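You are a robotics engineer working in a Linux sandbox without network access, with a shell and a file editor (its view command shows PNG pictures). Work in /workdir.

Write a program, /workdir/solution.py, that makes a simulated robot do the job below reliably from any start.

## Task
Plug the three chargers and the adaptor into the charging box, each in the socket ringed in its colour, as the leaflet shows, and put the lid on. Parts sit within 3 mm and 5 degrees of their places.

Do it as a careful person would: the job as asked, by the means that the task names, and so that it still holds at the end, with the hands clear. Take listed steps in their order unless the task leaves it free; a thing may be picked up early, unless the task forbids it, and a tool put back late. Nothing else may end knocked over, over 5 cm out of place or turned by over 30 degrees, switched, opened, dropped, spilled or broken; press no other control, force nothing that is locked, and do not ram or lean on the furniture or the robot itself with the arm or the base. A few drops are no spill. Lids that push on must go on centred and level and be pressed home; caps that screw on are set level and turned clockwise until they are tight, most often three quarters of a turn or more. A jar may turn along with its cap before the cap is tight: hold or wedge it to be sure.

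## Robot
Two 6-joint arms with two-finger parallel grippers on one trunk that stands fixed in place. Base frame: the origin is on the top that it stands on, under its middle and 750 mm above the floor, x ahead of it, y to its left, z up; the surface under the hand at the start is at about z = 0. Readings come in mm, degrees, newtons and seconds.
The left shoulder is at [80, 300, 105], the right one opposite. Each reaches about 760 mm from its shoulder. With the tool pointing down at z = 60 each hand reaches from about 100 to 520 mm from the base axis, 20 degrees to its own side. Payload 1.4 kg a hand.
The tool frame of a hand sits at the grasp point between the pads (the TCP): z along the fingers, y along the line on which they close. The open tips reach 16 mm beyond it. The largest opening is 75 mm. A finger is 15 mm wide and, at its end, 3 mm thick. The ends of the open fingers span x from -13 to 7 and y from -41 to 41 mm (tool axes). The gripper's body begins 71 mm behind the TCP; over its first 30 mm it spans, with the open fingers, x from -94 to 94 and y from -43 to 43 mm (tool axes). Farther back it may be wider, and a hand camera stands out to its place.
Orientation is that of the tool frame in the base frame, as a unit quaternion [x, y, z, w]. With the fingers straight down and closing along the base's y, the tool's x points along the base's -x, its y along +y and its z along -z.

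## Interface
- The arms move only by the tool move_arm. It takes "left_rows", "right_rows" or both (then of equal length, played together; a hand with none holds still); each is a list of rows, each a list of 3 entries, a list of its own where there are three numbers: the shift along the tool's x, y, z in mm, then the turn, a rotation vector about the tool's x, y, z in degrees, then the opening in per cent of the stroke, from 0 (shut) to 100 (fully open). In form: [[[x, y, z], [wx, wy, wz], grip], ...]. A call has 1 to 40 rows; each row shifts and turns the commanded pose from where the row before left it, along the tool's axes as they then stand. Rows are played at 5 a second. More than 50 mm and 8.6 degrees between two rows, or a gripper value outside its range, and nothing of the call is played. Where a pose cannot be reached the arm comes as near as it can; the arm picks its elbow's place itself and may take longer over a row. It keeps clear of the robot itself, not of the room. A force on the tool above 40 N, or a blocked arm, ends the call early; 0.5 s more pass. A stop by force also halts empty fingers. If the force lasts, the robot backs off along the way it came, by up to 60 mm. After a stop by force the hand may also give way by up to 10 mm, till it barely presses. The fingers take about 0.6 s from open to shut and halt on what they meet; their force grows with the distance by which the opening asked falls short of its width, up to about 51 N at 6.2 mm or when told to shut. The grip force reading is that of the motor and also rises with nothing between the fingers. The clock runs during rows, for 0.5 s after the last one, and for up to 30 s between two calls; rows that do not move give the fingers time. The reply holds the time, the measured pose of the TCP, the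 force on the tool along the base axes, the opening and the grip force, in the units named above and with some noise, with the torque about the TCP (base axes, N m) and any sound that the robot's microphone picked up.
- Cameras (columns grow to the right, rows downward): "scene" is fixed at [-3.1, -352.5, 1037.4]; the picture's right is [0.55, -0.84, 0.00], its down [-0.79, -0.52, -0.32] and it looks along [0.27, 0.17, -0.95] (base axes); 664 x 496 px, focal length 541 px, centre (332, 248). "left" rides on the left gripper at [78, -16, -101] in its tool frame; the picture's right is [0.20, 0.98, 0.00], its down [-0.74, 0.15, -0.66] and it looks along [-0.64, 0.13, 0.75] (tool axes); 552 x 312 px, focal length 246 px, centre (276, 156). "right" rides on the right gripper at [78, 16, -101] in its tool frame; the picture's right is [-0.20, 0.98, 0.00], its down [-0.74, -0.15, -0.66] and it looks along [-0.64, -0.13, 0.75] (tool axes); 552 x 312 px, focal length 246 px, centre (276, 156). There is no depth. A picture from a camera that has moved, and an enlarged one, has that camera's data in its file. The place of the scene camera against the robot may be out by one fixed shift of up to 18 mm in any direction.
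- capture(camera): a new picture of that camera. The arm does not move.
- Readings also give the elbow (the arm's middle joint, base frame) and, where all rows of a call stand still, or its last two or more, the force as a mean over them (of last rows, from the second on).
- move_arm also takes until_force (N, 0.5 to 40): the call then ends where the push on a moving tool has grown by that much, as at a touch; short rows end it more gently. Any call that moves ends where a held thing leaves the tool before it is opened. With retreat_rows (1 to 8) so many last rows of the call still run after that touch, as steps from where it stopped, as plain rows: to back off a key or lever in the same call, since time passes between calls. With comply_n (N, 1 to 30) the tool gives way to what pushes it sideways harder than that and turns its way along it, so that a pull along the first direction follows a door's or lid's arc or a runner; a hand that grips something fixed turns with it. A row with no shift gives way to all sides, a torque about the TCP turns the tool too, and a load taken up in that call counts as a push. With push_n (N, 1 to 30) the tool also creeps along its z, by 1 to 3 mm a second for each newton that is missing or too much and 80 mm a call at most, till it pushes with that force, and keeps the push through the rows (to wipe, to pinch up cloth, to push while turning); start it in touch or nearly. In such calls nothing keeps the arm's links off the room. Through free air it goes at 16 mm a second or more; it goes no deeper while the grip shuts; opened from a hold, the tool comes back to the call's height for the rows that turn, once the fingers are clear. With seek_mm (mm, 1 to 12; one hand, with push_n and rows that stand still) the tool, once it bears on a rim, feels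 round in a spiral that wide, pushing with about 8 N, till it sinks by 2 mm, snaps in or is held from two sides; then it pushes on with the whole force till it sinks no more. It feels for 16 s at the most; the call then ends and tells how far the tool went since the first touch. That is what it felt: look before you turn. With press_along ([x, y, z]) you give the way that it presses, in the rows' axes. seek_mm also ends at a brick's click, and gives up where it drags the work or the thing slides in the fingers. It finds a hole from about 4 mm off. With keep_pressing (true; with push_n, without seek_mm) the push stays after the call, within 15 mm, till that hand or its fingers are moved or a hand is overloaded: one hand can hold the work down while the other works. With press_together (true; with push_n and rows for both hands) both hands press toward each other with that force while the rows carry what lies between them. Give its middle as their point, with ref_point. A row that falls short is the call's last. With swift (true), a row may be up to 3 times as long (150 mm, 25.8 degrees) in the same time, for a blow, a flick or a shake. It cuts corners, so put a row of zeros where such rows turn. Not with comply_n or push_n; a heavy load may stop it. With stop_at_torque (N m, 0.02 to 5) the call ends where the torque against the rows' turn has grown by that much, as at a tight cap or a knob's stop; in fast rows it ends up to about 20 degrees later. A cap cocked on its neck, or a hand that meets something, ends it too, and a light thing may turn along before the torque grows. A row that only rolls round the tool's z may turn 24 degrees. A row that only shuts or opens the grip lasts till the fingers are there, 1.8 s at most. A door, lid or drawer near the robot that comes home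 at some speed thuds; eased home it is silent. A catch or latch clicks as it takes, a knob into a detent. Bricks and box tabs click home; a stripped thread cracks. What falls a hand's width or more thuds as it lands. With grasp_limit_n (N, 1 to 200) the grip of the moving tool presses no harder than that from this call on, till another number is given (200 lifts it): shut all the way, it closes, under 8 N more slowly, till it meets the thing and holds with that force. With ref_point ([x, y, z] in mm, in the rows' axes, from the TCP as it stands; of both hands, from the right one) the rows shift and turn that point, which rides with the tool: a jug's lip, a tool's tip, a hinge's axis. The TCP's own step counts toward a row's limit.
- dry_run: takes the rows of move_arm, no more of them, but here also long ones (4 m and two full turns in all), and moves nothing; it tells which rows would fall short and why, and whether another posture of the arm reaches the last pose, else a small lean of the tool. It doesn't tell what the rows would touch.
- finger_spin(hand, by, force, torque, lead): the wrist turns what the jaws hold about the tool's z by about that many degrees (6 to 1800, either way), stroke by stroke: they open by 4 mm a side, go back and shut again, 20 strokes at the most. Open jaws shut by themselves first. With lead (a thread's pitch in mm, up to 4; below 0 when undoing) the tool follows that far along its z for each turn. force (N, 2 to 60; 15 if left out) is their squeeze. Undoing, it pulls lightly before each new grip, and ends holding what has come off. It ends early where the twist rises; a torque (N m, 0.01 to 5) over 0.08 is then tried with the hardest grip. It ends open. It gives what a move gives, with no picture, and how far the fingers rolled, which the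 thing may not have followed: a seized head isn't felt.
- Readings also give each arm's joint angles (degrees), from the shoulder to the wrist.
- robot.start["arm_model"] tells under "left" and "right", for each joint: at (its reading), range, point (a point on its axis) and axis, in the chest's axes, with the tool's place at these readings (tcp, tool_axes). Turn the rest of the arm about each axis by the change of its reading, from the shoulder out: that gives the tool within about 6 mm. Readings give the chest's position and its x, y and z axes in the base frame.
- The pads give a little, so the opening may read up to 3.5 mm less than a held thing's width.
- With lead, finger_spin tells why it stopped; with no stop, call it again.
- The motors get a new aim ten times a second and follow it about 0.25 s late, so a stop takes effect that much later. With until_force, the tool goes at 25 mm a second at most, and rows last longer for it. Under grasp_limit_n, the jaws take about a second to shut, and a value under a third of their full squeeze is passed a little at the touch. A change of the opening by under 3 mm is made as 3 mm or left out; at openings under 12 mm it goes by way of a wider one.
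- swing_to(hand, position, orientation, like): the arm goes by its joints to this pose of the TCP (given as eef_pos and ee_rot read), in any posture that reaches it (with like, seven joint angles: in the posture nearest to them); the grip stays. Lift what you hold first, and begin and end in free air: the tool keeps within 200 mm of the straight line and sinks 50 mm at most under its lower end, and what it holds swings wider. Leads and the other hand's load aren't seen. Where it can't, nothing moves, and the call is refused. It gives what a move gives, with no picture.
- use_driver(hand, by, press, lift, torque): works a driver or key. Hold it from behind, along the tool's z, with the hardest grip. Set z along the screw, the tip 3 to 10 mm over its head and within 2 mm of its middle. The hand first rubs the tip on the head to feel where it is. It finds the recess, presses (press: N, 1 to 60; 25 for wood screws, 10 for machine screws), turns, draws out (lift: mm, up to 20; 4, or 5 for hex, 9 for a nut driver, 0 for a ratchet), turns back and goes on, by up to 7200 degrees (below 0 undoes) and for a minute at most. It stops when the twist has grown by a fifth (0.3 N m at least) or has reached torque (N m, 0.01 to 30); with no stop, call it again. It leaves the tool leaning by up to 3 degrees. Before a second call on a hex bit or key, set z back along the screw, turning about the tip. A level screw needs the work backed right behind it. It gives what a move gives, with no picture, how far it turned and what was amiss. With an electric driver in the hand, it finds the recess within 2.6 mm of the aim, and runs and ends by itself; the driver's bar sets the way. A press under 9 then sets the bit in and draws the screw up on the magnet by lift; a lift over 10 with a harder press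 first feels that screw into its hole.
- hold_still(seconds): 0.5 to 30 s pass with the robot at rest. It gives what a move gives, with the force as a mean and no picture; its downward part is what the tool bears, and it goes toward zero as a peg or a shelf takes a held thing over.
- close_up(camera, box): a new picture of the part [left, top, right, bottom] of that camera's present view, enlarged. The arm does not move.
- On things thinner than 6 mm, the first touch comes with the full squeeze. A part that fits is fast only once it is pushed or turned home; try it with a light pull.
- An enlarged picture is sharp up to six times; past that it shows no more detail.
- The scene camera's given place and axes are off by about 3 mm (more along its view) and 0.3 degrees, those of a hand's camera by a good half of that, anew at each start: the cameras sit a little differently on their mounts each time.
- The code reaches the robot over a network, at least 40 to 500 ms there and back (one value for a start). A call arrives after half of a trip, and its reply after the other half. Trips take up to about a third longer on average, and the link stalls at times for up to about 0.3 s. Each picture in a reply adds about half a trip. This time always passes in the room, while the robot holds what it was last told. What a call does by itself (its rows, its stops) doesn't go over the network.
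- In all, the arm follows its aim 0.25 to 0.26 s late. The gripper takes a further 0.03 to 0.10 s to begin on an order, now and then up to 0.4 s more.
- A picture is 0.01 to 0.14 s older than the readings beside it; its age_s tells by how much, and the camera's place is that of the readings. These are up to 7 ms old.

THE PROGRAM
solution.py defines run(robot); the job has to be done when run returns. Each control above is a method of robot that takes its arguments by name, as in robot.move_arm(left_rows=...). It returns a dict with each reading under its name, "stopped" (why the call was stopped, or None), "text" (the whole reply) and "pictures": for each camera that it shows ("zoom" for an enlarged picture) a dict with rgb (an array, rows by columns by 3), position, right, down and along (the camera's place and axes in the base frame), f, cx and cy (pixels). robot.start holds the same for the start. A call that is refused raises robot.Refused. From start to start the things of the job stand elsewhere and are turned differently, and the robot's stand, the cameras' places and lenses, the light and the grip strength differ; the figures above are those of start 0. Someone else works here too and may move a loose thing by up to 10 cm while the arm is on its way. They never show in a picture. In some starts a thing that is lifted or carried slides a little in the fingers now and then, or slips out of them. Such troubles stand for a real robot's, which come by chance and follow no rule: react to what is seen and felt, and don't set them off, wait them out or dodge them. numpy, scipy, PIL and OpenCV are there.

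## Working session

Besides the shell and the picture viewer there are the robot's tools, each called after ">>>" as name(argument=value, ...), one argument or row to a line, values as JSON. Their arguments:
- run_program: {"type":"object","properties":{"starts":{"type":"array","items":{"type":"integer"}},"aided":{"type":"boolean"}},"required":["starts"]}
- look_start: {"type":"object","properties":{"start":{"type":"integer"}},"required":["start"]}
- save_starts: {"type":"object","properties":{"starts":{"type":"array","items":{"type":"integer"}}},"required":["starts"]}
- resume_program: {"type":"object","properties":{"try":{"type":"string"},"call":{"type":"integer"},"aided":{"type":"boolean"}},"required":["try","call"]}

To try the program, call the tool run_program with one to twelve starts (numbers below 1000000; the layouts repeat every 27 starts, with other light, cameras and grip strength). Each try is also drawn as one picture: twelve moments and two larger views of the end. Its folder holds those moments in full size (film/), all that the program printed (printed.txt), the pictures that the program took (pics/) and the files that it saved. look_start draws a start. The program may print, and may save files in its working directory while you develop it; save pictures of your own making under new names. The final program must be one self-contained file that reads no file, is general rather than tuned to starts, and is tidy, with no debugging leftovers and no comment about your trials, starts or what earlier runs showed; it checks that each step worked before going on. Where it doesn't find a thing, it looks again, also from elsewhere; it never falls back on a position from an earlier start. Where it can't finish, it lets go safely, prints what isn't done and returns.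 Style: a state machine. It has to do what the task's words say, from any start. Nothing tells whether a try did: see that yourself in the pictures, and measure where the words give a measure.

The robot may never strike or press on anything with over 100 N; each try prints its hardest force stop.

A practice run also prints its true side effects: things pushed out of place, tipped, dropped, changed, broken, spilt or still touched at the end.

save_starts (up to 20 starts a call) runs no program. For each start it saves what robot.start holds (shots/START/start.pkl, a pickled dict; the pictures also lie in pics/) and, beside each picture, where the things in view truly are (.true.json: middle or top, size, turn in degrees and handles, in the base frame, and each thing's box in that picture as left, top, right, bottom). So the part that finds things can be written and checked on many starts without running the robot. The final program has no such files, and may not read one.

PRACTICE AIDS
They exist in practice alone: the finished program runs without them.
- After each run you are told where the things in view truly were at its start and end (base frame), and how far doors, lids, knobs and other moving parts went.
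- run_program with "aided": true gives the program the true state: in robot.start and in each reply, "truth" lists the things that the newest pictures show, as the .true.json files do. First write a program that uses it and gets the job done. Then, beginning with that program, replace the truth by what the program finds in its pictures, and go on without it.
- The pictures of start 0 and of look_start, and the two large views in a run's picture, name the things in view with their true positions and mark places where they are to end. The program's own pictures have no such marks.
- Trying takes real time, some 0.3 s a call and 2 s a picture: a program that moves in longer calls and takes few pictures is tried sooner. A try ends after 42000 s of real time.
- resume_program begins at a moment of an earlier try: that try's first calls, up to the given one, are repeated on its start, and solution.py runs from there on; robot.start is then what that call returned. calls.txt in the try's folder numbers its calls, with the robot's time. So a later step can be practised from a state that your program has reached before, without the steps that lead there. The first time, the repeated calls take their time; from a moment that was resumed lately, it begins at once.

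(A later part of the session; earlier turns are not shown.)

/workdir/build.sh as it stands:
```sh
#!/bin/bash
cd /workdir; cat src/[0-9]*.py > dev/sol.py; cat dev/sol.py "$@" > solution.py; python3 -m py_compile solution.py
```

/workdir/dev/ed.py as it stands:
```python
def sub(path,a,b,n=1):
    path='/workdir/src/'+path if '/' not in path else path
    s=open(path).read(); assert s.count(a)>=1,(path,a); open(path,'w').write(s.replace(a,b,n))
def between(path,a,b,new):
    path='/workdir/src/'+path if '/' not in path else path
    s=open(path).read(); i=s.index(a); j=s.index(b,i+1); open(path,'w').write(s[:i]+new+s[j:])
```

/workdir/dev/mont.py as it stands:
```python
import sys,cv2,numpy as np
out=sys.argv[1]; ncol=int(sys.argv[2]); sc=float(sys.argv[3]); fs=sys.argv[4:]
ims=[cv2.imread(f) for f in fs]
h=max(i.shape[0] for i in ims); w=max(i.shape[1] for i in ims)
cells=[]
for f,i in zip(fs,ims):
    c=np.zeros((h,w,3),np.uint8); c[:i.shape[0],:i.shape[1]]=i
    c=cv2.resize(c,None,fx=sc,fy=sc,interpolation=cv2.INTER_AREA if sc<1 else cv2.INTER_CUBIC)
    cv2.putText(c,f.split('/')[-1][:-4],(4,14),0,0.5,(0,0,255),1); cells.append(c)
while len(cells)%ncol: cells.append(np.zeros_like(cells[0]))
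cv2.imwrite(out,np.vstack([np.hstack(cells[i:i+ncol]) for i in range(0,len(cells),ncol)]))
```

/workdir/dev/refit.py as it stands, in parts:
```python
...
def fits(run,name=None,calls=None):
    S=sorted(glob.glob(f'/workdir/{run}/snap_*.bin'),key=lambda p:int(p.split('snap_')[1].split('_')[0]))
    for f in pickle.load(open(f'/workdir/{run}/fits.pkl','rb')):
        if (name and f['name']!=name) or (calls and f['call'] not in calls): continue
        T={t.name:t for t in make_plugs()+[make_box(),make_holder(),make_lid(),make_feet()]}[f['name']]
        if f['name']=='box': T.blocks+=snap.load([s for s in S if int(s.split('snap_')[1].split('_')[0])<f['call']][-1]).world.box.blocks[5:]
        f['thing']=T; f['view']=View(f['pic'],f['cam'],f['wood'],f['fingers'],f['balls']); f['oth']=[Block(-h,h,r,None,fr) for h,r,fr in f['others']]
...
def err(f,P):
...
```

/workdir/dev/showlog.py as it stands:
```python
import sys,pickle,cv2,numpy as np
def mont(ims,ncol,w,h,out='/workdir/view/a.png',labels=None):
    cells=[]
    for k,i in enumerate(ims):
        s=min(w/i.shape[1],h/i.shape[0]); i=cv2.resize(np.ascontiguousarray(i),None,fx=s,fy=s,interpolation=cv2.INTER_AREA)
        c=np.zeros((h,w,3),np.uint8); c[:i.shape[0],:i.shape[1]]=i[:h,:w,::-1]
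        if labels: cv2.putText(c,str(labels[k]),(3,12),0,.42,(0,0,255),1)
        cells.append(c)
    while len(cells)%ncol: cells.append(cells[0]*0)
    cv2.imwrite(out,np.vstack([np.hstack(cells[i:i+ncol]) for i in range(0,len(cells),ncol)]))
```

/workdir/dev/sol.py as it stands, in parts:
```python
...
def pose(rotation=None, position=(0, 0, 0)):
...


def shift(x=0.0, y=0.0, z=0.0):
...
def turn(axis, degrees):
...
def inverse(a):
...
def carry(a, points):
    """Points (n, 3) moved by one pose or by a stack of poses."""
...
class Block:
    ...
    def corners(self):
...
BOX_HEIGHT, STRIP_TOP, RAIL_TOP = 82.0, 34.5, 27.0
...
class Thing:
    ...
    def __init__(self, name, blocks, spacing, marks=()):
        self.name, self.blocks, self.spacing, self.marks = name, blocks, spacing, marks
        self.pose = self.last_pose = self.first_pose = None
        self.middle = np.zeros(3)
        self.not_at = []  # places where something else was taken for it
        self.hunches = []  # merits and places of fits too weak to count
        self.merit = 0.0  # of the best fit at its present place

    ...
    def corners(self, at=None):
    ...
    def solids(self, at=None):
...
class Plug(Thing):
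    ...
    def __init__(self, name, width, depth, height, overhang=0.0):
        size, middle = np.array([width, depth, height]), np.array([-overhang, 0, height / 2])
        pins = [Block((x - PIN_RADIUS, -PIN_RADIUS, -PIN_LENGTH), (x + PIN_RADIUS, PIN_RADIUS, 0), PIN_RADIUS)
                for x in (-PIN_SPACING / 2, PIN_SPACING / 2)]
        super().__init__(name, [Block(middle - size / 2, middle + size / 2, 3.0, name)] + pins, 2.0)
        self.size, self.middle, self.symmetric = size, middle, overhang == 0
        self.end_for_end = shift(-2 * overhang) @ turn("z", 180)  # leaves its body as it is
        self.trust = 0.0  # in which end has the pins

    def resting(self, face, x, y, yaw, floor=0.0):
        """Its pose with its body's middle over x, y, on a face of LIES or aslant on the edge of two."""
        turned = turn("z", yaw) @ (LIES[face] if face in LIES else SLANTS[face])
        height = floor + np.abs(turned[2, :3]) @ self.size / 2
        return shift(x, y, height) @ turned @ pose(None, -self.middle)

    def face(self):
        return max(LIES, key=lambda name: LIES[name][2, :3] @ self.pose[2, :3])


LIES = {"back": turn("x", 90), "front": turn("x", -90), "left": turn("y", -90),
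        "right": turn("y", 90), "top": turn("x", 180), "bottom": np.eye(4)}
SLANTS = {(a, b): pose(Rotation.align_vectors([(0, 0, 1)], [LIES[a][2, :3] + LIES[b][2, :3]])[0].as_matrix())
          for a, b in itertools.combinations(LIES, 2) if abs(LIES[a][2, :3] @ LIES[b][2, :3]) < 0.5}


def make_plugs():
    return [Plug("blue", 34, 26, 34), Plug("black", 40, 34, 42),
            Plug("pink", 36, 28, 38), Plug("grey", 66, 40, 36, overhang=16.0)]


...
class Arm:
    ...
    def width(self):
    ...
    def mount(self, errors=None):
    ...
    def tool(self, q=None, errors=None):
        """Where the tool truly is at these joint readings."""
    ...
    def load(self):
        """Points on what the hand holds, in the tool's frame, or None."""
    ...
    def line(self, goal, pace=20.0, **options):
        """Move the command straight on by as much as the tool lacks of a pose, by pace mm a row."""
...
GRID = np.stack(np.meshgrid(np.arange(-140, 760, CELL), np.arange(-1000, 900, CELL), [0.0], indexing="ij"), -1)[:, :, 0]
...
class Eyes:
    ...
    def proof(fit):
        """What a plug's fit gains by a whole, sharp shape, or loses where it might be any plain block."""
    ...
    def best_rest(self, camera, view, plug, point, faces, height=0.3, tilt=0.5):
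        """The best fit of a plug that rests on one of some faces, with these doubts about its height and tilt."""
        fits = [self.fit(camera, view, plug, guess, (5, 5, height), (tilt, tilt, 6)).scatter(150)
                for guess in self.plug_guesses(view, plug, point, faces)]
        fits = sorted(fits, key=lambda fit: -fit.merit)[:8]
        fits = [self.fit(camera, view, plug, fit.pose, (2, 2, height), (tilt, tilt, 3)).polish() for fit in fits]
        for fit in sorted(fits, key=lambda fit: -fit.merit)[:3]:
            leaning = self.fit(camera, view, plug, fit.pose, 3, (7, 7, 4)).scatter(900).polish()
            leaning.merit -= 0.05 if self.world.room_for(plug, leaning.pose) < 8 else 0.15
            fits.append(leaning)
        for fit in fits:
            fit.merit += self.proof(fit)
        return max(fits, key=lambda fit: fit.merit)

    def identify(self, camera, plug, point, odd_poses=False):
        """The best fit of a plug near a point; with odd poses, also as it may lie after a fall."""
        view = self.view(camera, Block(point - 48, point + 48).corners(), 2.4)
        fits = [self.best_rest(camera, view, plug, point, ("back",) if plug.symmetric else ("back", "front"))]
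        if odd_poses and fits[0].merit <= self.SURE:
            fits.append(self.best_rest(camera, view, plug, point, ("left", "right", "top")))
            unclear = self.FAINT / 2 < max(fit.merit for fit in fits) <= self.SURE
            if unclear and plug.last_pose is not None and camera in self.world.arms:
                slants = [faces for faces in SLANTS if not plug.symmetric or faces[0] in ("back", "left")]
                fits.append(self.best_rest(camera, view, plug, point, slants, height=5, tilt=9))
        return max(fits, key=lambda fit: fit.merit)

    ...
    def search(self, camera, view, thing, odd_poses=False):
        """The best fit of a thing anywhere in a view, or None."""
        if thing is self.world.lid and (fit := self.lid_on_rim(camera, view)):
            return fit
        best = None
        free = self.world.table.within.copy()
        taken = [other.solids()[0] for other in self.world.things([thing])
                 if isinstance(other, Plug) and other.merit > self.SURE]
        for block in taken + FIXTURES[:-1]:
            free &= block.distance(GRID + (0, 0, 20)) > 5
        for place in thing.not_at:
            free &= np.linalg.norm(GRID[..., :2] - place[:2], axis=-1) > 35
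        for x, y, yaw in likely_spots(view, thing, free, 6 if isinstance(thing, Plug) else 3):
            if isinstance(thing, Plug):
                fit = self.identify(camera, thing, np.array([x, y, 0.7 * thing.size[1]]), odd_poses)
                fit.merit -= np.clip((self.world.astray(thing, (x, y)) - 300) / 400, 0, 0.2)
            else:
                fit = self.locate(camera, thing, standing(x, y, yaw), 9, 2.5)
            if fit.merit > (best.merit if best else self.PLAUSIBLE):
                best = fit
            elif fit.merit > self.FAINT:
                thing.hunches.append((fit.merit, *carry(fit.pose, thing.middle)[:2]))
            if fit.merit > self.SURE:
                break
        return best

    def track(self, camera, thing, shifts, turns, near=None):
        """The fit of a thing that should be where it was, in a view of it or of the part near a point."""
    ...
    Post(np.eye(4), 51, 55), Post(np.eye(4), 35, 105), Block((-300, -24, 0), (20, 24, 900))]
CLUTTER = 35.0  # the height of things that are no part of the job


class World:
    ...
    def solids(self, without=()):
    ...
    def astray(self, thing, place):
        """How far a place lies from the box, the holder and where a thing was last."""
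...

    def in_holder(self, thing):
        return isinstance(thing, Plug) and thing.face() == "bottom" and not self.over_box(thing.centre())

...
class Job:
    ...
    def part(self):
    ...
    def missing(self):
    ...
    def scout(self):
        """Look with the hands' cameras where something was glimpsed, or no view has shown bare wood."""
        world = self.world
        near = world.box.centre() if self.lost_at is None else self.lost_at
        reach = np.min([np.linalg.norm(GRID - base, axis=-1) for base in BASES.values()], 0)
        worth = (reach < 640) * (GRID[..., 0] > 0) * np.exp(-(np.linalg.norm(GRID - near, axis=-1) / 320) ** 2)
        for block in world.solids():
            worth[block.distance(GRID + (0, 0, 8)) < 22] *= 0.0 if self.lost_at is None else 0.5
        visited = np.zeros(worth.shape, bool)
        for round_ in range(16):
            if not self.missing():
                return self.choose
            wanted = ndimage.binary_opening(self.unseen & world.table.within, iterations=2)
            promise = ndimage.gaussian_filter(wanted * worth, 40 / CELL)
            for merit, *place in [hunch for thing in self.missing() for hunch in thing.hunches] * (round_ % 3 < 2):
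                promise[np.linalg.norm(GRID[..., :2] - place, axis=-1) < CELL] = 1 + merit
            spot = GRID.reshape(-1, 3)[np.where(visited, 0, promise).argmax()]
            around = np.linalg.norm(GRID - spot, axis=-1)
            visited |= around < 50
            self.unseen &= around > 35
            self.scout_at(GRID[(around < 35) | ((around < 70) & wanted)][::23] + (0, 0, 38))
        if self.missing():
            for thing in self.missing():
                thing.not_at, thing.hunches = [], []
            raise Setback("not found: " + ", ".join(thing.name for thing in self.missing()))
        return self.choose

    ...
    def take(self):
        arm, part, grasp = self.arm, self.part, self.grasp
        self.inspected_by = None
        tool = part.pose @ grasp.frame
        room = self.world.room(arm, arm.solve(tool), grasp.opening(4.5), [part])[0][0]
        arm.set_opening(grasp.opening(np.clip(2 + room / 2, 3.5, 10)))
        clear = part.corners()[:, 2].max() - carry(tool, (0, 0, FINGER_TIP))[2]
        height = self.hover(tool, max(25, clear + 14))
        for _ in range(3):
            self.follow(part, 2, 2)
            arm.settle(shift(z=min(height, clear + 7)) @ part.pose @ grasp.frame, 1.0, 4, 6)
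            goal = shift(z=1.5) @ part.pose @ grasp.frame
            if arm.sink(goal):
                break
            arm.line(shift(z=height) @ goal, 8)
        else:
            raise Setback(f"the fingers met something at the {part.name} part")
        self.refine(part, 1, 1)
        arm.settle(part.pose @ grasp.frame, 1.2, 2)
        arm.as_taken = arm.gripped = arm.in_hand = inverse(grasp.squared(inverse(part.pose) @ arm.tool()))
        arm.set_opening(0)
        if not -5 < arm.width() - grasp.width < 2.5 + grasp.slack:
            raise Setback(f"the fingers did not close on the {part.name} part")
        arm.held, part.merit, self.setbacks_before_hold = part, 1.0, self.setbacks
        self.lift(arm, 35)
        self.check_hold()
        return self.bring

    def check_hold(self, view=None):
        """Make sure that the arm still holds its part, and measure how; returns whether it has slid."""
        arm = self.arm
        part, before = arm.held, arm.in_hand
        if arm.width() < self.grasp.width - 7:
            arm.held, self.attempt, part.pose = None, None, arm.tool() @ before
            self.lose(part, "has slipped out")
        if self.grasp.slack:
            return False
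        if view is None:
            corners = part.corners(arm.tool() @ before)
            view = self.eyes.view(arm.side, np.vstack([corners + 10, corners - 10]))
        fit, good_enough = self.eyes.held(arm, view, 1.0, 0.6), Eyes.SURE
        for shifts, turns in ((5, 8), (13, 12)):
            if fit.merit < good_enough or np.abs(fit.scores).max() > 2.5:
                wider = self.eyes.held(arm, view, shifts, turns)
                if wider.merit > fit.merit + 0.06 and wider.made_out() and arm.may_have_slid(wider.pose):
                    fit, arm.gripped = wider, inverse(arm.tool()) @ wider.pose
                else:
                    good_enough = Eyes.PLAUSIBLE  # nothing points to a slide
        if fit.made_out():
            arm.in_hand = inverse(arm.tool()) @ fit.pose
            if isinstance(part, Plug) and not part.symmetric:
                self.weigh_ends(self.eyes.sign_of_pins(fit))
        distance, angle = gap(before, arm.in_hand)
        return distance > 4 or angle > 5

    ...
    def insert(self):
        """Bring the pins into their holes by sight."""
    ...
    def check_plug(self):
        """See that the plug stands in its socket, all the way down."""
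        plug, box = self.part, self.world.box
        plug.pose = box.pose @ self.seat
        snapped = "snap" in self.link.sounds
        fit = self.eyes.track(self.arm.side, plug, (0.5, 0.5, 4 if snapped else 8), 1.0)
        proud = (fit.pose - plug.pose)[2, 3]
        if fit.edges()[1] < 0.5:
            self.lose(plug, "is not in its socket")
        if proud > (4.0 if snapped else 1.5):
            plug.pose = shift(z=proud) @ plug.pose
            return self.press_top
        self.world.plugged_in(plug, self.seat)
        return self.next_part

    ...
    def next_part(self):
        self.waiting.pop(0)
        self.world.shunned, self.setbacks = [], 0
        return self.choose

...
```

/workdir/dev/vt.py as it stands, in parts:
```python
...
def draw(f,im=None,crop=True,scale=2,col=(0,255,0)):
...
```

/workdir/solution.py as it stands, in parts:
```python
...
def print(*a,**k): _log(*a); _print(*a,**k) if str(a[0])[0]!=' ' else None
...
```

```bash
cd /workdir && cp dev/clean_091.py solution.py
python3 - <<'E'
import glob,re,numpy as np
d=[]
for f in glob.glob('/workdir/runs/0*/log.txt'):
    for m in re.finditer(r'## DROP (\w+).*from \[([^\]]*)\] -> \[([^\]]*)\] tilt (\S+)',open(f).read()):
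        a=np.array(m[2].split(),float); b=np.array(m[3].split(','),float); d.append((round(float(np.linalg.norm(a[:2]-b[:2]))),m[4]))
print(len(d),sorted(d))
n=0
for f in sorted(glob.glob('/workdir/runs/0[3-9]*/log.txt')):
    L=open(f).read().split('\n'); last=None
    for i,l in enumerate(L):
        if '== insert' in l or '== press_top' in l: last=i
        if '== check_plug' in l and last is not None:
            nxt=next((x for x in L[i+1:] if '==' in x or 'SETBACK' in x),'')
            if 'next_part' not in nxt and any('snap' in x for x in L[last:i]): print(f.split('/')[-2],L[i+1][:150],'|',nxt[:60])
E
grep -n "sounds\|astray\|SLANTS" src/*.py | cut -c1-150; sed -n 1,30p dev/vt.py
```

```text
27 [(2, '0'), (3, '0'), (5, '0'), (6, '90'), (8, '0'), (8, '48'), (12, '90'), (19, '90'), (20, '77'), (23, '90'), (32, '82'), (38, '90'), (39, '90'), (40, '90'), (42, '90'), (42, '90'), (50, '90'), (55, '90'), (73, '90'), (76, '90'), (79, '90'), (80, '180'), (86, '90'), (87, '90'), (94, '171'), (98, '90'), (161, '180')]
036_start2 [192]   fit blue m0.56 sh0.70 st0.91 li0.68 ha0.26 pin0/0.00 moved [ 1.1  0.1 -2.1] [-0.1 -0.6 -0. ] err [ 2.6 -0.3 -1.9] | [192] == <lambda>  t=357 real=30
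src/35_things.py:57:        turned = turn("z", yaw) @ (LIES[face] if face in LIES else SLANTS[face])
src/35_things.py:67:SLANTS = {(a, b): pose(Rotation.align_vectors([(0, 0, 1)], [LIES[a][2, :3] + LIES[b][2, :3]])[0].as_matrix())
src/40_arm.py:183:        self.robot, self.sounds = robot, ""
src/40_arm.py:194:        self.sounds += "".join(line for line in reply["text"].splitlines() if line.startswith("heard"))
src/55_eyes.py:269:                slants = [faces for faces in SLANTS if not plug.symmetric or faces[0] in ("back", "left")]
src/55_eyes.py:307:                fit.merit -= np.clip((self.world.astray(thing, (x, y)) - 300) / 400, 0, 0.2)
src/60_planning.py:49:    def astray(self, thing, place):
src/70_job.py:507:            self.link.sounds = ""
src/70_job.py:523:        while "snap" not in self.link.sounds and arm.push() < hardest - 2 and force < most:
src/70_job.py:541:        snapped = "snap" in self.link.sounds
src/70_job.py:569:        self.link.sounds = ""
src/70_job.py:597:        self.link.sounds = ""
import sys,json,pickle,time; sys.path.insert(0,'/workdir/dev')
import sol; from sol import *
from truth import *
from showlog import mont
np.set_printoptions(precision=2,suppress=True,linewidth=170)
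if not hasattr(sol,'TableMap'): sol.TableMap=lambda:None
class FL:
    def __init__(s,st): s.readings=dict(st)
def campose(p): return pose(Rotation.from_matrix(np.c_[p['right'],p['down'],p['along']]).as_matrix(),p['position'])
def draw(f,im=None,crop=True,scale=2,col=(0,255,0)):
    v=f.view; im=cv2.resize(v.rgb.clip(0,255).astype(np.uint8),None,fx=scale,fy=scale,interpolation=cv2.INTER_CUBIC) if im is None else im
    P=(f.sketch.pixels+.5)*scale-.5
    for p,w in zip(P,f.sketch.weights): cv2.circle(im,tuple((p*16).clip(-1e6,1e6).astype(int).tolist()),14,col if w>.5 else (255,255,0),-1,cv2.LINE_AA,4)
    if crop and len(P):
        a=np.maximum(P.min(0)-25,0).astype(int); b=np.maximum((P.max(0)+25).astype(int),a+10); c=im[a[1]:b[1],a[0]:b[0]]
        if c.size: im=c
    return im
```

```bash
cd /workdir && cp -r src /tmp/src_091 && python3 - <<'E'
import sys; sys.path.insert(0,'dev')
from ed import *
between('35_things.py','    def resting(self, face, x, y, yaw, floor=0.0):','    def face(self):','''    def resting(self, face, x, y, yaw, floor=0.0):
        """Its pose with its body's middle over x, y, on a face of LIES or in one of its slants."""
        flat = isinstance(face, str)
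        turned = turn("z", yaw) @ (LIES[face] if flat else face) @ pose(None, -self.middle)
        bearing = self.solids(turned)[:1 if flat or floor == RAIL_TOP else None]  # pins may hang in a slot
        return shift(x, y, floor - min(block.corners()[:, 2].min() for block in bearing)) @ turned

    def slants(self, angle):
        """The turns in which it may come to rest on an edge, tipped off a face by an angle."""
        weights = math.cos(math.radians(angle)), math.sin(math.radians(angle))
        normals = [lie[2, :3] for lie in LIES.values()]
        ups = {tuple(np.dot(weights, pair).round(6)) for pair in itertools.permutations(normals, 2)
               if abs(np.dot(*pair)) < 0.5}
        return [pose(Rotation.align_vectors([(0, 0, 1)], [up])[0].as_matrix())
                for up in sorted(ups) if not self.symmetric or 2 * up[0] + up[1] > 0]

''')
between('35_things.py','SLANTS = {','\n\ndef make_plugs','')
sub('35_things.py','''        self.trust = 0.0  # in which end has the pins
''','''        self.trust = 0.0  # in which end has the pins
        self.haunts = []  # places where a hand has had it
''')
between('55_eyes.py','            unclear = self.FAINT / 2 <','        return max(fits, key=lambda fit: fit.merit)\n\n    def locate','''            for angle in (45, 22.5) if plug.last_pose is not None and camera in self.world.arms else ():
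                if self.FAINT / 2 < max(fit.merit for fit in fits) <= self.SURE:
                    fits.append(self.best_rest(camera, view, plug, point, plug.slants(angle), height=5, tilt=9))
''')
sub('55_eyes.py','''        free = self.world.table.within.copy()
''','''        free = self.world.table.within & (self.world.astray(thing, GRID) < STRAY)
''')
sub('55_eyes.py','''                fit.merit -= np.clip((self.world.astray(thing, (x, y)) - 300) / 400, 0, 0.2)
''','''                fit.merit -= self.world.astray(thing, np.array([x, y])) / 400
''')
between('60_planning.py','    def astray(self, thing, place):','    def in_holder','''    def astray(self, thing, places):
        """How far places lie beyond where a plug is to be expected: near its haunts, else round box and holder."""
        if not isinstance(thing, Plug):
            return 0.0
        poses = [where for where in (self.box.pose, self.holder.pose, thing.last_pose) if where is not None]
        marks, reach = (thing.haunts, 160) if thing.haunts else ([where[:3, 3] for where in poses], 300)
        distance = np.min([np.linalg.norm(places[..., :2] - mark[:2], axis=-1) for mark in marks], 0)
        return np.maximum(distance - reach, 0)

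''')
sub('60_planning.py','''CLUTTER = 35.0  # the height of things that are no part of the job
''','''CLUTTER = 35.0  # the height of things that are no part of the job
STRAY = 110.0  # what lies farther than this beyond a plug's likely places is something else
''')
# snap
sub('40_arm.py','''        self.robot, self.sounds = robot, ""
''','''        self.robot = robot
        self.snapped = False  # whether the part in hand has been heard to snap in
''')
sub('40_arm.py','''        self.sounds += "".join(line for line in reply["text"].splitlines() if line.startswith("heard"))
''','''        self.snapped |= any(line.startswith("heard") and "snap" in line for line in reply["text"].splitlines())
''')
sub('70_job.py','''            self.link.sounds = ""
''','')
sub('70_job.py','''        self.link.sounds = ""
''','',2)
sub('70_job.py','''while "snap" not in self.link.sounds and''','''while not self.link.snapped and''')
sub('70_job.py','''        """See that the plug stands in its socket, all the way down."""''','''        """See that the plug has snapped in and stands in its socket, all the way down."""''')
sub('70_job.py','''        snapped = "snap" in self.link.sounds
        fit = self.eyes.track(self.arm.side, plug, (0.5, 0.5, 4 if snapped else 8), 1.0)
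''','''        fit = self.eyes.track(self.arm.side, plug, (0.5, 0.5, 4 if self.link.snapped else 8), 1.0)
''')
sub('70_job.py','''        if proud > (4.0 if snapped else 1.5):
''','''        if proud > 4.0 or not self.link.snapped:
''')
sub('70_job.py','''        arm.held, part.merit, self.setbacks_before_hold = part, 1.0, self.setbacks
''','''        arm.held, part.merit, self.setbacks_before_hold, self.link.snapped = part, 1.0, self.setbacks, False
''')
sub('70_job.py','''        self.world.shunned, self.setbacks = [], 0
''','''        self.world.shunned, self.setbacks, self.link.snapped = [], 0, False
''')
sub('70_job.py','''        part, before = arm.held, arm.in_hand
        if arm.width()''','''        part, before = arm.held, arm.in_hand
        part.haunts.append(carry(arm.tool() @ before, part.middle))
        if arm.width()''')
sub('35_things.py','''        self.haunts = []  # places where a hand has had it
''','')
sub('35_things.py','''        self.not_at = []  # places''','''        self.haunts = []  # places where a hand has had it
        self.not_at = []  # places''')
sub('70_job.py','''        for block in world.solids():
            worth[block''','''        worth *= np.any([(world.astray(thing, GRID) < STRAY) & (worth > 0) for thing in self.missing()], 0)
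        for block in world.solids():
            worth[block''')
E
cat >> dev/upgrade.py <<'E'

_up3=upgrade
def upgrade(job):
    _up3(job); w=job.world
    for x in [w.box,w.holder,w.lid]+w.plugs:
        if not hasattr(x,'haunts'): x.haunts=[]
    if not hasattr(job.link,'snapped'): job.link.snapped=False
E
cat src/[0-9]*.py > dev/sol.py
cat > dev/t094.py <<'E'
import sys,time; sys.path.insert(0,'/workdir/dev')
from refit import *
j=snap.load('/workdir/runs/094_start483/snap_067_withdraw.bin'); w=j.world; g=j.part; e=j.eyes
ims=[];lab=[]
for f in fits('runs/094_start483','grey',[50,52,60,62]):
    v=f['view']; a=j.arms['right']; a.tool=lambda q=None,errors=None,v=v,a=a: v.pose@inverse(a.mount())
    e.view=lambda *x,**k: v; t=time.time()
    r=e.identify('right',g,carry(f['start'],g.middle),True)
    print(f['call'],'old',err(f,f['pose']),'new',err(f,r.pose),'m%.2f'%r.merit,'up',10*r.pose[2,:3],f['truth']['tilt'],f'{time.time()-t:.0f}s'); ims.append(draw(r,crop=False)); lab.append(f['call'])
mont(ims[-6:],2,690,390,labels=lab[-6:])
E
grep -n "^\[6[0-6]\]" runs/094_start483/log.txt | cut -c1-140; python3 dev/t094.py; grep -n "def mont" -A8 dev/showlog.py | grep imwrite
```

```text
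50:[60]   identify grey m0.10 sh0.74 st0.47 li0.91 ha0.49 pin2/0.00 moved [ 0.1 -2.6 -0.8] [-3.4 -0.2 -1.9] err [-18.2  -1.6  10.8]
51:[62]   identify grey m0.08 sh0.76 st0.45 li0.90 ha0.47 pin4/0.00 moved [ 0.8 -2.5  3.6] [-3.   1.2 -1.5] err [-17.4  -1.4  14. ]
52:[63]   identify grey m0.03 sh0.32 st0.59 li0.93 ha0.03 pin4/0.00 moved [-6.7 -3.  -6.1] [ -1.  -30.2   0.6] err [-228.9 -149.4    1.1]
53:[64]   identify grey m-0.15 sh0.25 st0.49 li0.43 ha0.27 pin12/0.70 moved [ 0.5  0.6 -0.3] [-0.1  0.2  0.4] err [-42.1 274.5   3.9]
54:[65]   identify grey m0.09 sh0.83 st0.50 li0.46 ha0.35 pin48/0.76 moved [-0.2  0.9 -0.7] [-0.1  0.1 -0.6] err [  3.5 109.4  78.6]
55:[66]   identify grey m0.06 sh0.32 st0.80 li0.84 ha0.07 pin0/0.00 moved [-9.2  0.4  3.8] [  0.6 -25.3   0. ] err [-396.9 -139.2   12.7]
50 old [-10.2  -1.8 -20.6] new [-1.5 -1.7 -0.1] m0.55 up [-4.1  0.5  9.1] 26 12s
52 old [-3.5 -1.6 -2.7] new [-1.2 -0.3 -0.8] m0.56 up [ 4.2 -0.   9.1] 26 12s
60 old [-18.2  -1.6  10.8] new [-18.2  -1.6  10.9] m0.10 up [-10.   -0.6   0.4] 26 2s
62 old [-17.4  -1.4  14. ] new [-16.8  -1.5  14.6] m0.09 up [-10.   -0.6   0.4] 26 2s
10-    cv2.imwrite(out,np.vstack([np.hstack(cells[i:i+ncol]) for i in range(0,len(cells),ncol)]))
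```

```bash
cd /workdir && python3 - <<'E'
import sys; sys.path.insert(0,'dev')
from ed import *
sub('55_eyes.py','if self.FAINT / 2 < max(fit.merit for fit in fits) <= self.SURE:','if 0 < max(fit.merit for fit in fits) <= self.SURE:')
sub('55_eyes.py','''        for fit in fits:
            fit.merit += self.proof(fit)
''','''        for fit in fits:
            buried = -min(pin.corners()[:, 2].min() for pin in plug.solids(fit.pose)[1:])
            fit.merit += self.proof(fit) - np.clip((buried - 7) / 80, 0, 0.15)
''')
E
cat src/[0-9]*.py > dev/sol.py; python3 dev/t094.py; sed -n 1,12p dev/showlog.py | grep "def mont"
```

```text
50 old [-10.2  -1.8 -20.6] new [-1.5 -1.7 -0.1] m0.54 up [ 4.1 -0.5  9.1] 26 12s
52 old [-3.5 -1.6 -2.7] new [-1.2 -0.3 -0.8] m0.56 up [ 4.2 -0.   9.1] 26 13s
60 old [-18.2  -1.6  10.8] new [-0.3 -2.2 -0.1] m0.44 up [ 4.3 -0.1  9. ] 26 13s
62 old [-17.4  -1.4  14. ] new [-0.5 -2.3 -0.3] m0.44 up [ 4.2 -0.1  9.1] 26 13s
def mont(ims,ncol,w,h,out='/workdir/view/a.png',labels=None):
```

```bash
cd /workdir && sed -i 's/    g.taken_at=.*/    g.haunts=[carry(g.first_pose,g.middle),s.lost_at]/' dev/x483.py && ./build.sh dev/tail.py dev/x483.py
```

```text
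(no output)
```

>>> resume_program(
  try="091_start483",
  call=466,
  aided=true,
)

```text
start 483: the program ran to its end; ended at 4487 s after 643 calls; force stops 0; side effects: none; picture: runs/095_start483/film.png
truly, at the start (base frame, mm): blue charger middle [404.0, -4.0, 13.0], turned 81.0 degrees; black charger middle [123.0, 54.0, 17.0], turned -157.0 degrees; pink charger middle [38.0, -126.0, 14.0], turned -3.0 degrees; grey adaptor middle [275.0, -258.0, 20.0], turned 45.0 degrees; charging box lid middle [307.0, 341.0, 18.0], turned -5.0 degrees; battery cover middle [350.0, 450.0, 8.0], turned -105.0 degrees; charger holder middle [320.0, -155.0, 14.0], turned -90.0 degrees; leaflet middle [599.0, 200.0, 133.0], turned -91.0 degrees; charging box cord middle [543.0, -148.0, 21.0]; camera battery middle [230.0, 460.0, 14.0], turned -15.0 degrees; charging box middle [270.0, 80.0, 41.0], turned -90.0 degrees; camera body middle [337.0, 534.0, 18.0], turned -78.0 degrees; charging box plug middle [687.0, -220.0, 160.0], turned -90.0 degrees; steel thumb nut middle [225.0, 550.0, 8.0], turned 90.0 degrees; leaflet middle [559.0, 690.0, 133.0], turned -90.0 degrees
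truly, at the end (base frame, mm): charging box lid middle [270.0, 80.0, 94.0], turned -90.0 degrees; camera battery middle [230.0, 460.0, 14.0], turned -15.0 degrees; steel thumb nut middle [225.0, 550.0, 8.0], turned 90.0 degrees; battery cover middle [350.0, 450.0, 8.0], turned -105.0 degrees; camera body middle [337.0, 534.0, 18.0], turned -78.0 degrees; charger holder middle [320.0, -155.0, 14.0], turned -90.0 degrees; charging box cord middle [543.0, -148.0, 21.0]; charging box middle [270.0, 80.0, 41.0], turned -90.0 degrees; leaflet middle [559.0, 690.0, 133.0], turned -90.0 degrees
setback inspect the grey part is not where it was; setback inspect the grey part is not where it was; setback inspect the grey part is not where it was; setback inspect the grey part is not where it was; setback inspect the grey part is not where it was; setback take the grey part is not where it was; setback inspect the grey part is not where it was;
```

```bash
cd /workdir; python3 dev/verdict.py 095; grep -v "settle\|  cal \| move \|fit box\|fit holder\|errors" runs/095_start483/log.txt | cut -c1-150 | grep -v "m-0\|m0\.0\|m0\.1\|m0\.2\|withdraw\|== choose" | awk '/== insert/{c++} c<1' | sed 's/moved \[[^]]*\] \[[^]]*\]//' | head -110
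```

```text
095_start483  blue blac pink grey char | waiting 0 setbacks 7 press_top 0 takes 4 maxF 22 
[3] == begin  t=894 real=2
[4]   fit feet m0.47 sh0.70 st0.84 li0.00  err 
[7]   fit lid m0.69 sh0.54 st0.94 li0.95  err [ 1.5 -0.2 -5.8]
[10]   identify grey m0.42 sh0.44 st0.85 li0.99 ha0.04 pin0/0.00  err [-1.4  0.  -9.9]
[14] == survey  t=894 real=40
[17] == inspect  t=920 real=46
[34]   identify grey m0.44 sh1.00 st0.69 li0.79 ha0.20 pin48/0.49  err [-11.1   0.4  16. ]
[36]   identify grey m0.41 sh1.00 st0.66 li0.77 ha0.17 pin48/0.50  err [-10.7   0.7  15.9]
[38]   identify grey m0.41 sh0.50 st0.83 li0.75 ha0.26 pin0/0.00  err [-35.2  83.4  36.7]
[41]   identify grey m0.36 sh0.71 st0.71 li0.87 ha0.33 pin0/0.00  err [-1.2 -1.7  0. ]
[43]   identify grey m0.44 sh0.71 st0.69 li0.87 ha0.30 pin1/0.00  err [-2.  -1.9 -1.9]
[44]   identify grey m0.36 sh0.47 st0.75 li0.98 ha0.15 pin0/0.00  err [-215.4 -154.7   12.6]
[47] !! SETBACK the grey part is not where it was
[51] == survey  t=1154 real=403
[58]   identify grey m0.32 sh0.39 st0.83 li0.99 ha0.04 pin0/0.00  err [  2.5  -4.1 -22.9]
[65]   identify grey m0.38 sh0.44 st0.83 li0.99 ha0.03 pin0/0.00  err [  4.4  -6.5 -28.4]
[78] == scout  t=1211 real=509
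[82]   identify grey m0.35 sh0.50 st0.64 li0.98 ha0.13 pin0/0.00  err [-216.2 -142.2   18.3]
[84]   identify grey m0.38 sh0.57 st0.79 li0.80 ha0.45 pin0/0.00  err [-30.5  73.8  45.5]
[91]   identify grey m0.39 sh0.73 st0.75 li0.80 ha0.44 pin0/0.00  err [-22.8  84.7  37.7]
[94]   identify grey m0.37 sh0.71 st0.72 li0.82 ha0.43 pin0/0.00  err [-22.4  84.2  36.5]
[95]   identify grey m0.34 sh0.45 st0.70 li0.93 ha0.41 pin0/0.00  err [-26.8  60.6  43.8]
[111]   identify grey m0.39 sh0.71 st0.65 li0.79 ha0.24 pin0/0.00  err [-21.9 196.   42.5]
[114]   identify grey m0.38 sh0.54 st0.65 li0.95 ha0.40 pin0/0.00  err [-237.1 -158.6   -1. ]
[118]   identify grey m0.39 sh0.51 st0.69 li0.98 ha0.14 pin0/0.00  err [-228.8 -265.5  -10.2]
[119]   identify grey m0.38 sh0.37 st0.85 li0.99 ha0.11 pin0/0.00  err [-200.5 -146.9   24.3]
[125]   identify grey m0.45 sh0.68 st0.83 li0.81 ha0.43 pin0/0.00  err [-30.7  85.6  53.7]
[127]   identify grey m0.35 sh0.73 st0.70 li0.81 ha0.40 pin0/0.00  err [-27.8  86.5  40. ]
[127] == inspect  t=1536 real=1097
[131]   identify grey m0.51 sh0.61 st0.78 li0.89 ha0.26 pin0/0.00  err [-25.9  97.9  30.4]
[134]   identify grey m0.30 sh0.56 st0.74 li0.95 ha0.77 pin0/0.00  err [-29.7  87.9  12.9]
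[138]   identify grey m0.44 sh0.71 st0.74 li0.94 ha0.33 pin0/0.00  err [-35.2  89.1  16.2]
[140]   identify grey m0.34 sh0.43 st0.70 li0.93 ha0.11 pin0/0.00  err [-223.4 -139.6   12.2]
[145] !! SETBACK the grey part is not where it was
[149] == survey  t=1833 real=1449
[163]   identify grey m0.36 sh0.44 st0.81 li0.97 ha0.03 pin0/0.00  err [  4.8  -6.8 -29.5]
[176] == scout  t=1890 real=1557
[182]   identify grey m0.44 sh0.53 st0.74 li0.97 ha0.53 pin0/0.00  err [-35.1  74.3  46. ]
[184] == inspect  t=1913 real=1674
[188]   identify grey m0.37 sh0.62 st0.73 li0.94 ha0.46 pin6/0.00  err [-26.4  76.   22.7]
[193]   identify grey m0.38 sh0.56 st0.63 li0.99 ha0.18 pin20/0.67  err [  1.4 -10.1   3.1]
[204] !! SETBACK the grey part is not where it was
[208] == survey  t=2160 real=1951
[235] == scout  t=2218 real=2062
[239]   identify grey m0.34 sh0.54 st0.62 li0.98 ha0.14 pin0/0.00  err [-230.  -155.3    0.2]
[247]   identify grey m0.33 sh0.66 st0.64 li0.89 ha0.23 pin0/0.00  err [-231.8 -134.6   17.4]
[256]   identify grey m0.36 sh0.85 st0.66 li0.62 ha0.15 pin36/0.64  err [ 23.4 -23.3  15.2]
[266]   identify grey m0.36 sh0.62 st0.64 li0.82 ha0.31 pin0/0.00  err [-34.5  81.2  39.9]
[277]   identify grey m0.37 sh0.77 st0.58 li0.98 ha0.11 pin8/0.01  err [-207.2 -135.2   23.6]
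[281]   identify grey m0.52 sh0.66 st0.82 li0.87 ha0.41 pin0/0.00  err [-27.5  82.1  40.7]
[282]   identify grey m0.51 sh0.63 st0.82 li0.83 ha0.37 pin0/0.00  err [-27.7  82.2  40.5]
[282] == inspect  t=2545 real=2698
[286]   identify grey m0.33 sh0.77 st0.61 li0.94 ha0.33 pin7/0.00  err [-24.   96.3  31.8]
[289]   identify grey m0.37 sh0.63 st0.72 li0.88 ha0.12 pin17/0.84  err [  1.3 -21.2  -4. ]
[290]   identify grey m0.36 sh0.50 st0.79 li0.80 ha0.31 pin0/0.00  err [-26.3 101.   28.7]
[293]   identify grey m0.47 sh0.63 st0.83 li0.94 ha0.19 pin0/0.00  err [-27.9  83.7   6.9]
[300] !! SETBACK the grey part is not where it was
[304] == survey  t=2852 real=3038
[331] == scout  t=2908 real=3141
[337]   identify grey m0.34 sh0.59 st0.70 li0.73 ha0.44 pin0/0.00  err [-23.5  70.5  37.9]
[340]   identify grey m0.34 sh0.58 st0.71 li0.74 ha0.44 pin0/0.00  err [-24.6  70.1  39.9]
[344]   identify grey m0.39 sh0.47 st0.76 li0.82 ha0.44 pin0/0.00  err [-28.7  83.7  40. ]
[347]   identify grey m0.44 sh0.62 st0.78 li0.82 ha0.48 pin0/0.00  err [-28.2  84.8  41.5]
[347] == inspect  t=3037 real=3461
[351]   identify grey m0.36 sh0.67 st0.67 li0.91 ha0.30 pin0/0.00  err [-29.4  84.7  35.2]
[359]   identify grey m0.40 sh0.83 st0.65 li0.89 ha0.17 pin48/0.42  err [-27.4  88.5  13.3]
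[363]   identify grey m0.44 sh0.71 st0.72 li0.76 ha0.24 pin0/0.00  err [-38.7  87.7  23.2]
[364]   identify grey m0.33 sh0.44 st0.65 li0.99 ha0.08 pin2/0.00  err [ 1.3  0.6 25.9]
[364] !! SETBACK the grey part is not where it was
[368] == survey  t=3322 real=3767
[382]   identify grey m0.34 sh0.44 st0.80 li0.97 ha0.04 pin0/0.00  err [  4.9  -6.8 -29.9]
[395] == scout  t=3379 real=3868
[401]   identify grey m0.42 sh0.50 st0.73 li0.96 ha0.53 pin0/0.00  err [-34.1  74.8  49.8]
[403] == inspect  t=3402 real=3946
[407]   identify grey m0.52 sh0.92 st0.75 li0.90 ha0.42 pin48/0.85  err [-38.   93.3  37.4]
[408] == take grey left w40 tilt -5 q[-56.  21.   5.  61.  -3.  34.] t=3462 real=4028
[411] !! SETBACK the grey part is not where it was
[415] == survey  t=3503 real=4036
[429]   identify grey m0.36 sh0.44 st0.79 li0.99 ha0.03 pin0/0.00  err [  4.6  -6.5 -28.7]
[442]   identify grey m0.31 sh0.39 st0.83 li0.98 ha0.05 pin0/0.00  err [  3.5  -5.5 -26.3]
[442] == scout  t=3560 real=4137
[461]   identify grey m0.53 sh0.45 st0.87 li0.87 ha0.26 pin0/0.00  err [-24.9 212.1  39.6]
[465]   identify grey m0.37 sh0.65 st0.73 li0.93 ha0.50 pin0/0.00  err [-34.6  80.6  41. ]
[467]   identify grey m0.39 sh0.62 st0.71 li0.85 ha0.49 pin0/0.00  err [-30.4  79.7  39.3]
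[468]   identify grey m0.47 sh0.53 st0.84 li0.87 ha0.53 pin0/0.00  err [-35.4  78.7  37.7]
[469]   identify grey m0.39 sh0.66 st0.74 li0.89 ha0.49 pin0/0.00  err [-35.5  77.9  38.3]
[469] == inspect  t=3800 real=4640
[473]   identify grey m0.43 sh0.62 st0.72 li0.88 ha0.41 pin0/0.00  err [-29.2  87.6  14.5]
[481]   identify grey m0.42 sh0.48 st0.84 li0.94 ha0.16 pin0/0.00  err [-25.9  86.9  -6.6]
[484]   identify grey m0.36 sh0.37 st0.84 li0.99 ha0.02 pin0/0.00  err [  7.3 -11.4 -10.2]
[485] !! SETBACK the grey part is not where it was
[489] == survey  t=4090 real=4900
[503]   identify grey m0.39 sh0.42 st0.86 li0.99 ha0.04 pin0/0.00  err [  2.6  -3.  -19.9]
[507] == inspect  t=4120 real=4967
[512]   identify grey m0.39 sh1.00 st0.63 li0.78 ha0.16 pin48/0.49  err [-10.9   0.4  15.8]
[516]   identify grey m0.34 sh0.45 st0.65 li0.85 ha0.29 pin0/0.00  err [-28.7  63.   28.1]
[517]   identify grey m0.31 sh0.67 st0.64 li0.70 ha0.31 pin0/0.00  err [-29.2  82.1  37.5]
[520]   identify grey m0.73 sh0.84 st0.85 li0.97 ha0.28 pin19/0.79  err [-1.4 -1.1  0.7]
[521] == take grey right w66 tilt -50 q[ 39. -19.  67. -13.  20. -47.] t=4274 real=5188
[524]   fit grey m0.61 sh0.52 st0.88 li0.97 ha0.15 pin0/0.00  err [-2.8 -3.  -1.5]
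[532]   held grey m0.54 sh0.98 st0.70 li0.84 ha0.00 pin46/0.72  err [-2.5 -2.6 -1.2] true [298.0, -82.0, 48.0] 
[532]   held grey m0.60 sh0.97 st0.73 li0.86 ha0.00 pin44/0.74  err [-2.6 -2.9 -1.1] true [298.0, -82.0, 48.0] 
[532]   held grey m0.60 sh0.97 st0.73 li0.85 ha0.00 pin44/0.75  err [-2.6 -2.9 -1.1] true [298.0, -82.0, 48.0] 
[532] == bring  t=4296 real=5199
[533] == set_down holder [ 333. -156.   27.] tilt -50 q[ 10.  -2.  41.  37.  47. -73.] t=4296 real=5202
[537]   held grey m0.59 sh0.98 st0.73 li0.86 ha0.00 pin46/0.69  err [-3.2 -0.8 -1.9] true [323.0, -157.0, 72.0]
[537]   held grey m0.66 sh0.97 st0.77 li0.88 ha0.00 pin44/0.73  err [-3.5 -1.5 -2. ] true [323.0, -157.0, 72.0]
[547] == inspect  t=4320 real=5225
[551]   identify grey m0.74 sh0.71 st0.90 li0.99 ha0.02 pin0/0.00  err [-3.6 -0.4 -0.6]
[552] == take grey right w40 tilt -21 q[ 33.  -3.  31.  40. -14.  33.] t=4329 real=5236
```

```bash
cd /workdir && R=runs/095_start483; python3 dev/mont.py view/m095.png 3 0.62 $R/f034_identify_grey.jpg $R/f041_identify_grey.jpg $R/f043_identify_grey.jpg $R/f131_identify_grey.jpg $R/f281_identify_grey.jpg $R/f407_identify_grey.jpg $R/f461_identify_grey.jpg $R/f512_identify_grey.jpg $R/f520_identify_grey.jpg; sed -n 1,128p src/50_vision.py
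```

```text
# ---------------------------------------------------------------- pictures

# Colours against the table's wood, in logarithms: the range of brightness,
# then the middle and the width of red-green and of yellow-blue.
PAINTS = {
    "wood": ((-0.9, 0.7), (0.0, 0.06), (0.02, 0.11)),
    "blue": ((-1.1, 0.4), (-0.45, 0.15), (-0.95, 0.28)),
    "black": ((-3.0, -0.2), (-0.11, 0.08), (-0.36, 0.15)),
    "pink": ((-0.5, 0.7), (0.23, 0.10), (-0.28, 0.13)),
    "grey": ((-0.9, 0.0), (-0.14, 0.05), (-0.42, 0.11)),
    "brown": ((-1.3, 0.0), (0.21, 0.09), (0.15, 0.22)),
    "pale": ((-0.2, 0.7), (-0.06, 0.05), (-0.19, 0.08)),
    "white": ((0.3, 1.2), (-0.11, 0.05), (-0.35, 0.09)),
    "plain": ((-0.5, 0.9), (-0.10, 0.06), (-0.35, 0.11)),
}
BINS = 8  # directions of edges


def tones(rgb):
    red, green, blue = np.moveaxis(np.log(rgb + np.float32(8)), -1, 0)
    return np.stack([(red + green + blue) / 3, red - green, (red + green) / 2 - blue], -1)


def wood_tone(rgb):
    """The table's colour in a camera's picture."""
    light, red, yellow = (all_tones := tones(rgb[::3, ::3].reshape(-1, 3))).T
    wooden = (yellow > 0.25) & (yellow < 0.9) & (red > 0) & (red < 0.3) & (light > 4.2)
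    return np.median(all_tones[wooden], 0) if wooden.mean() > 0.03 else np.array([4.95, 0.12, 0.38])


def contrast(change):
    """The size of a change of colour, in which hue counts for more than shade."""
    red, green, blue = np.moveaxis(change, -1, 0)
    return np.sqrt(((red + green + blue) / 3) ** 2 + 4 * (red - green) ** 2 + ((red + green) - 2 * blue) ** 2 / 2)


class View:
    """A picture and its camera's pose; fingers and balls are parts of the robot that may be in it."""

    def __init__(self, picture, camera, wood, fingers=(), balls=()):
        self.rgb = cv2.GaussianBlur(picture["rgb"].astype(np.float32), (0, 0), 0.7)
        self.f, self.centre = picture["f"], np.array([picture["cx"], picture["cy"]]) - 0.5
        self.size = np.array(self.rgb.shape[1::-1])
        self.pose, self.eye, self.fingers, self.maps = camera, camera[:3, 3], fingers, {}
        self.clear = np.ones(self.rgb.shape[:2], np.float32)
        for piece in fingers:
            cv2.fillConvexPoly(self.clear, cv2.convexHull(self.project(piece).round().astype(np.int32)), 0.0)
        for *centre, radius in balls:
            if (depth := self.depth(centre)) > 2 * radius:
                cv2.circle(self.clear, self.project(centre).astype(int).tolist(), int(self.f * radius / depth), 0.0, -1)
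        light, red, yellow = (tones(self.rgb[::4, ::4]) - wood).reshape(-1, 3).T
        wooden = (np.abs(red) < 0.06) & (np.abs(yellow) < 0.09)
        exposure = np.median(light[wooden]).clip(-0.35, 0.35) if wooden.mean() > 0.15 else 0
        self.wood = (wood + (exposure, 0, 0)).astype(np.float32)

    def depth(self, points):
        return (points - self.eye) @ self.pose[:3, 2]

    def project(self, points):
        local = (points - self.eye) @ self.pose[:3, :3]
        return self.centre + self.f * local[..., :2] / np.maximum(local[..., 2:], 1.0)

    def inside(self, pixels, border=2):
        return ((pixels >= border) & (pixels <= self.size - 1 - border)).all(-1)

    def sample(self, image, pixels):
        """The image's values at a two-dimensional array of pixels; 0 outside."""
        return cv2.remap(image, pixels.astype(np.float32), None, cv2.INTER_LINEAR)

    def shows(self, points):
        """Which of a two-dimensional array of points lie in the picture, clear of the robot."""
        return (self.sample(self.clear, self.project(points)) > 0.9) & (self.depth(points) > 20)

    def likeness(self, paint):
        """How like a paint each pixel is, from 0 to 1."""
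        if paint not in self.maps:
            light, red, yellow = np.moveaxis(tones(self.rgb) - self.wood, -1, 0)
            (darkest, lightest), reds, yellows = PAINTS[paint]
            if self.fingers:  # a hand shades what its camera sees, and sees the lamp's gleam on it
                darkest, lightest = darkest - 0.8, lightest + 0.55
            hue = ((red - reds[0]) / reds[1]) ** 2 + ((yellow - yellows[0]) / yellows[1]) ** 2
            murk = 1 + 1.6 * np.maximum(-1.1 - light, 0)  # hue tells little in the dark
            misfit = ((light - light.clip(darkest, lightest)) / 0.15) ** 2 + hue / murk ** 2
            self.maps[paint] = 1 / (1 + (misfit / 4) ** 2)
        return self.maps[paint]

    def gleam(self):
        """How much lighter than wood each pixel is, and how much lighter its neighbourhood."""
        light = (tones(self.rgb) - self.wood)[..., 0]
        near = [cv2.GaussianBlur(layer, (0, 0), 30) for layer in (light * self.clear, self.clear)]
        return light, np.maximum(near[0] / (near[1] + 1e-3), 0)

    def edge_map(self, spread):
        """For each direction, how strong an edge lies within about `spread` pixels, from 0 to 1."""
        if spread == 0 and 0 not in self.maps:
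            light = cv2.GaussianBlur(self.rgb.mean(2), (0, 0), 3) + 40
            dx, dy = (cv2.Sobel(self.rgb, -1, *order, scale=1 / 4) for order in ((1, 0), (0, 1)))
            across = np.array([cv2.GaussianBlur(contrast(dx * math.cos(a) + dy * math.sin(a)) / light, (0, 0), 0.7)
                               for a in np.arange(BINS) * math.pi / BINS])
            strength = np.maximum(across - np.roll(across, BINS // 2, 0), 0) ** 2
            self.maps[0] = strength / (strength + max(0.05, 2 * np.median(across)) ** 2)
        elif spread not in self.maps:
            disc = cv2.getStructuringElement(cv2.MORPH_ELLIPSE, (spread // 2 * 2 + 1,) * 2)
            self.maps[spread] = np.array([cv2.GaussianBlur(cv2.dilate(layer, disc), (0, 0), spread / 1.5)
                                          for layer in self.edge_map(0)])
        return self.maps[spread]


class Doubt:
    """How a pose may be off: by shifts (mm) along and turns (degrees) about a frame's axes."""

    def __init__(self, frame, shifts, turns):
        self.parts = [(frame, np.r_[np.broadcast_to(shifts, 3), np.radians(np.broadcast_to(turns, 3))])]

    def also(self, frame, shifts, turns):
        self.parts += Doubt(frame, shifts, turns).parts
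        return self

    def count(self):
        return 6 * len(self.parts)

    def poses(self, start, scores):
        """The poses that lie off the start by these rows of standard scores."""
        for k, (frame, sizes) in enumerate(self.parts):
            steps = scores[:, 6 * k:6 * k + 6] * sizes
            moves = np.tile(np.eye(4), (len(steps), 1, 1))
            moves[:, :3, :3], moves[:, :3, 3] = Rotation.from_rotvec(steps[:, 3:]).as_matrix(), steps[:, :3]
            start = frame @ moves @ inverse(frame) @ start
```

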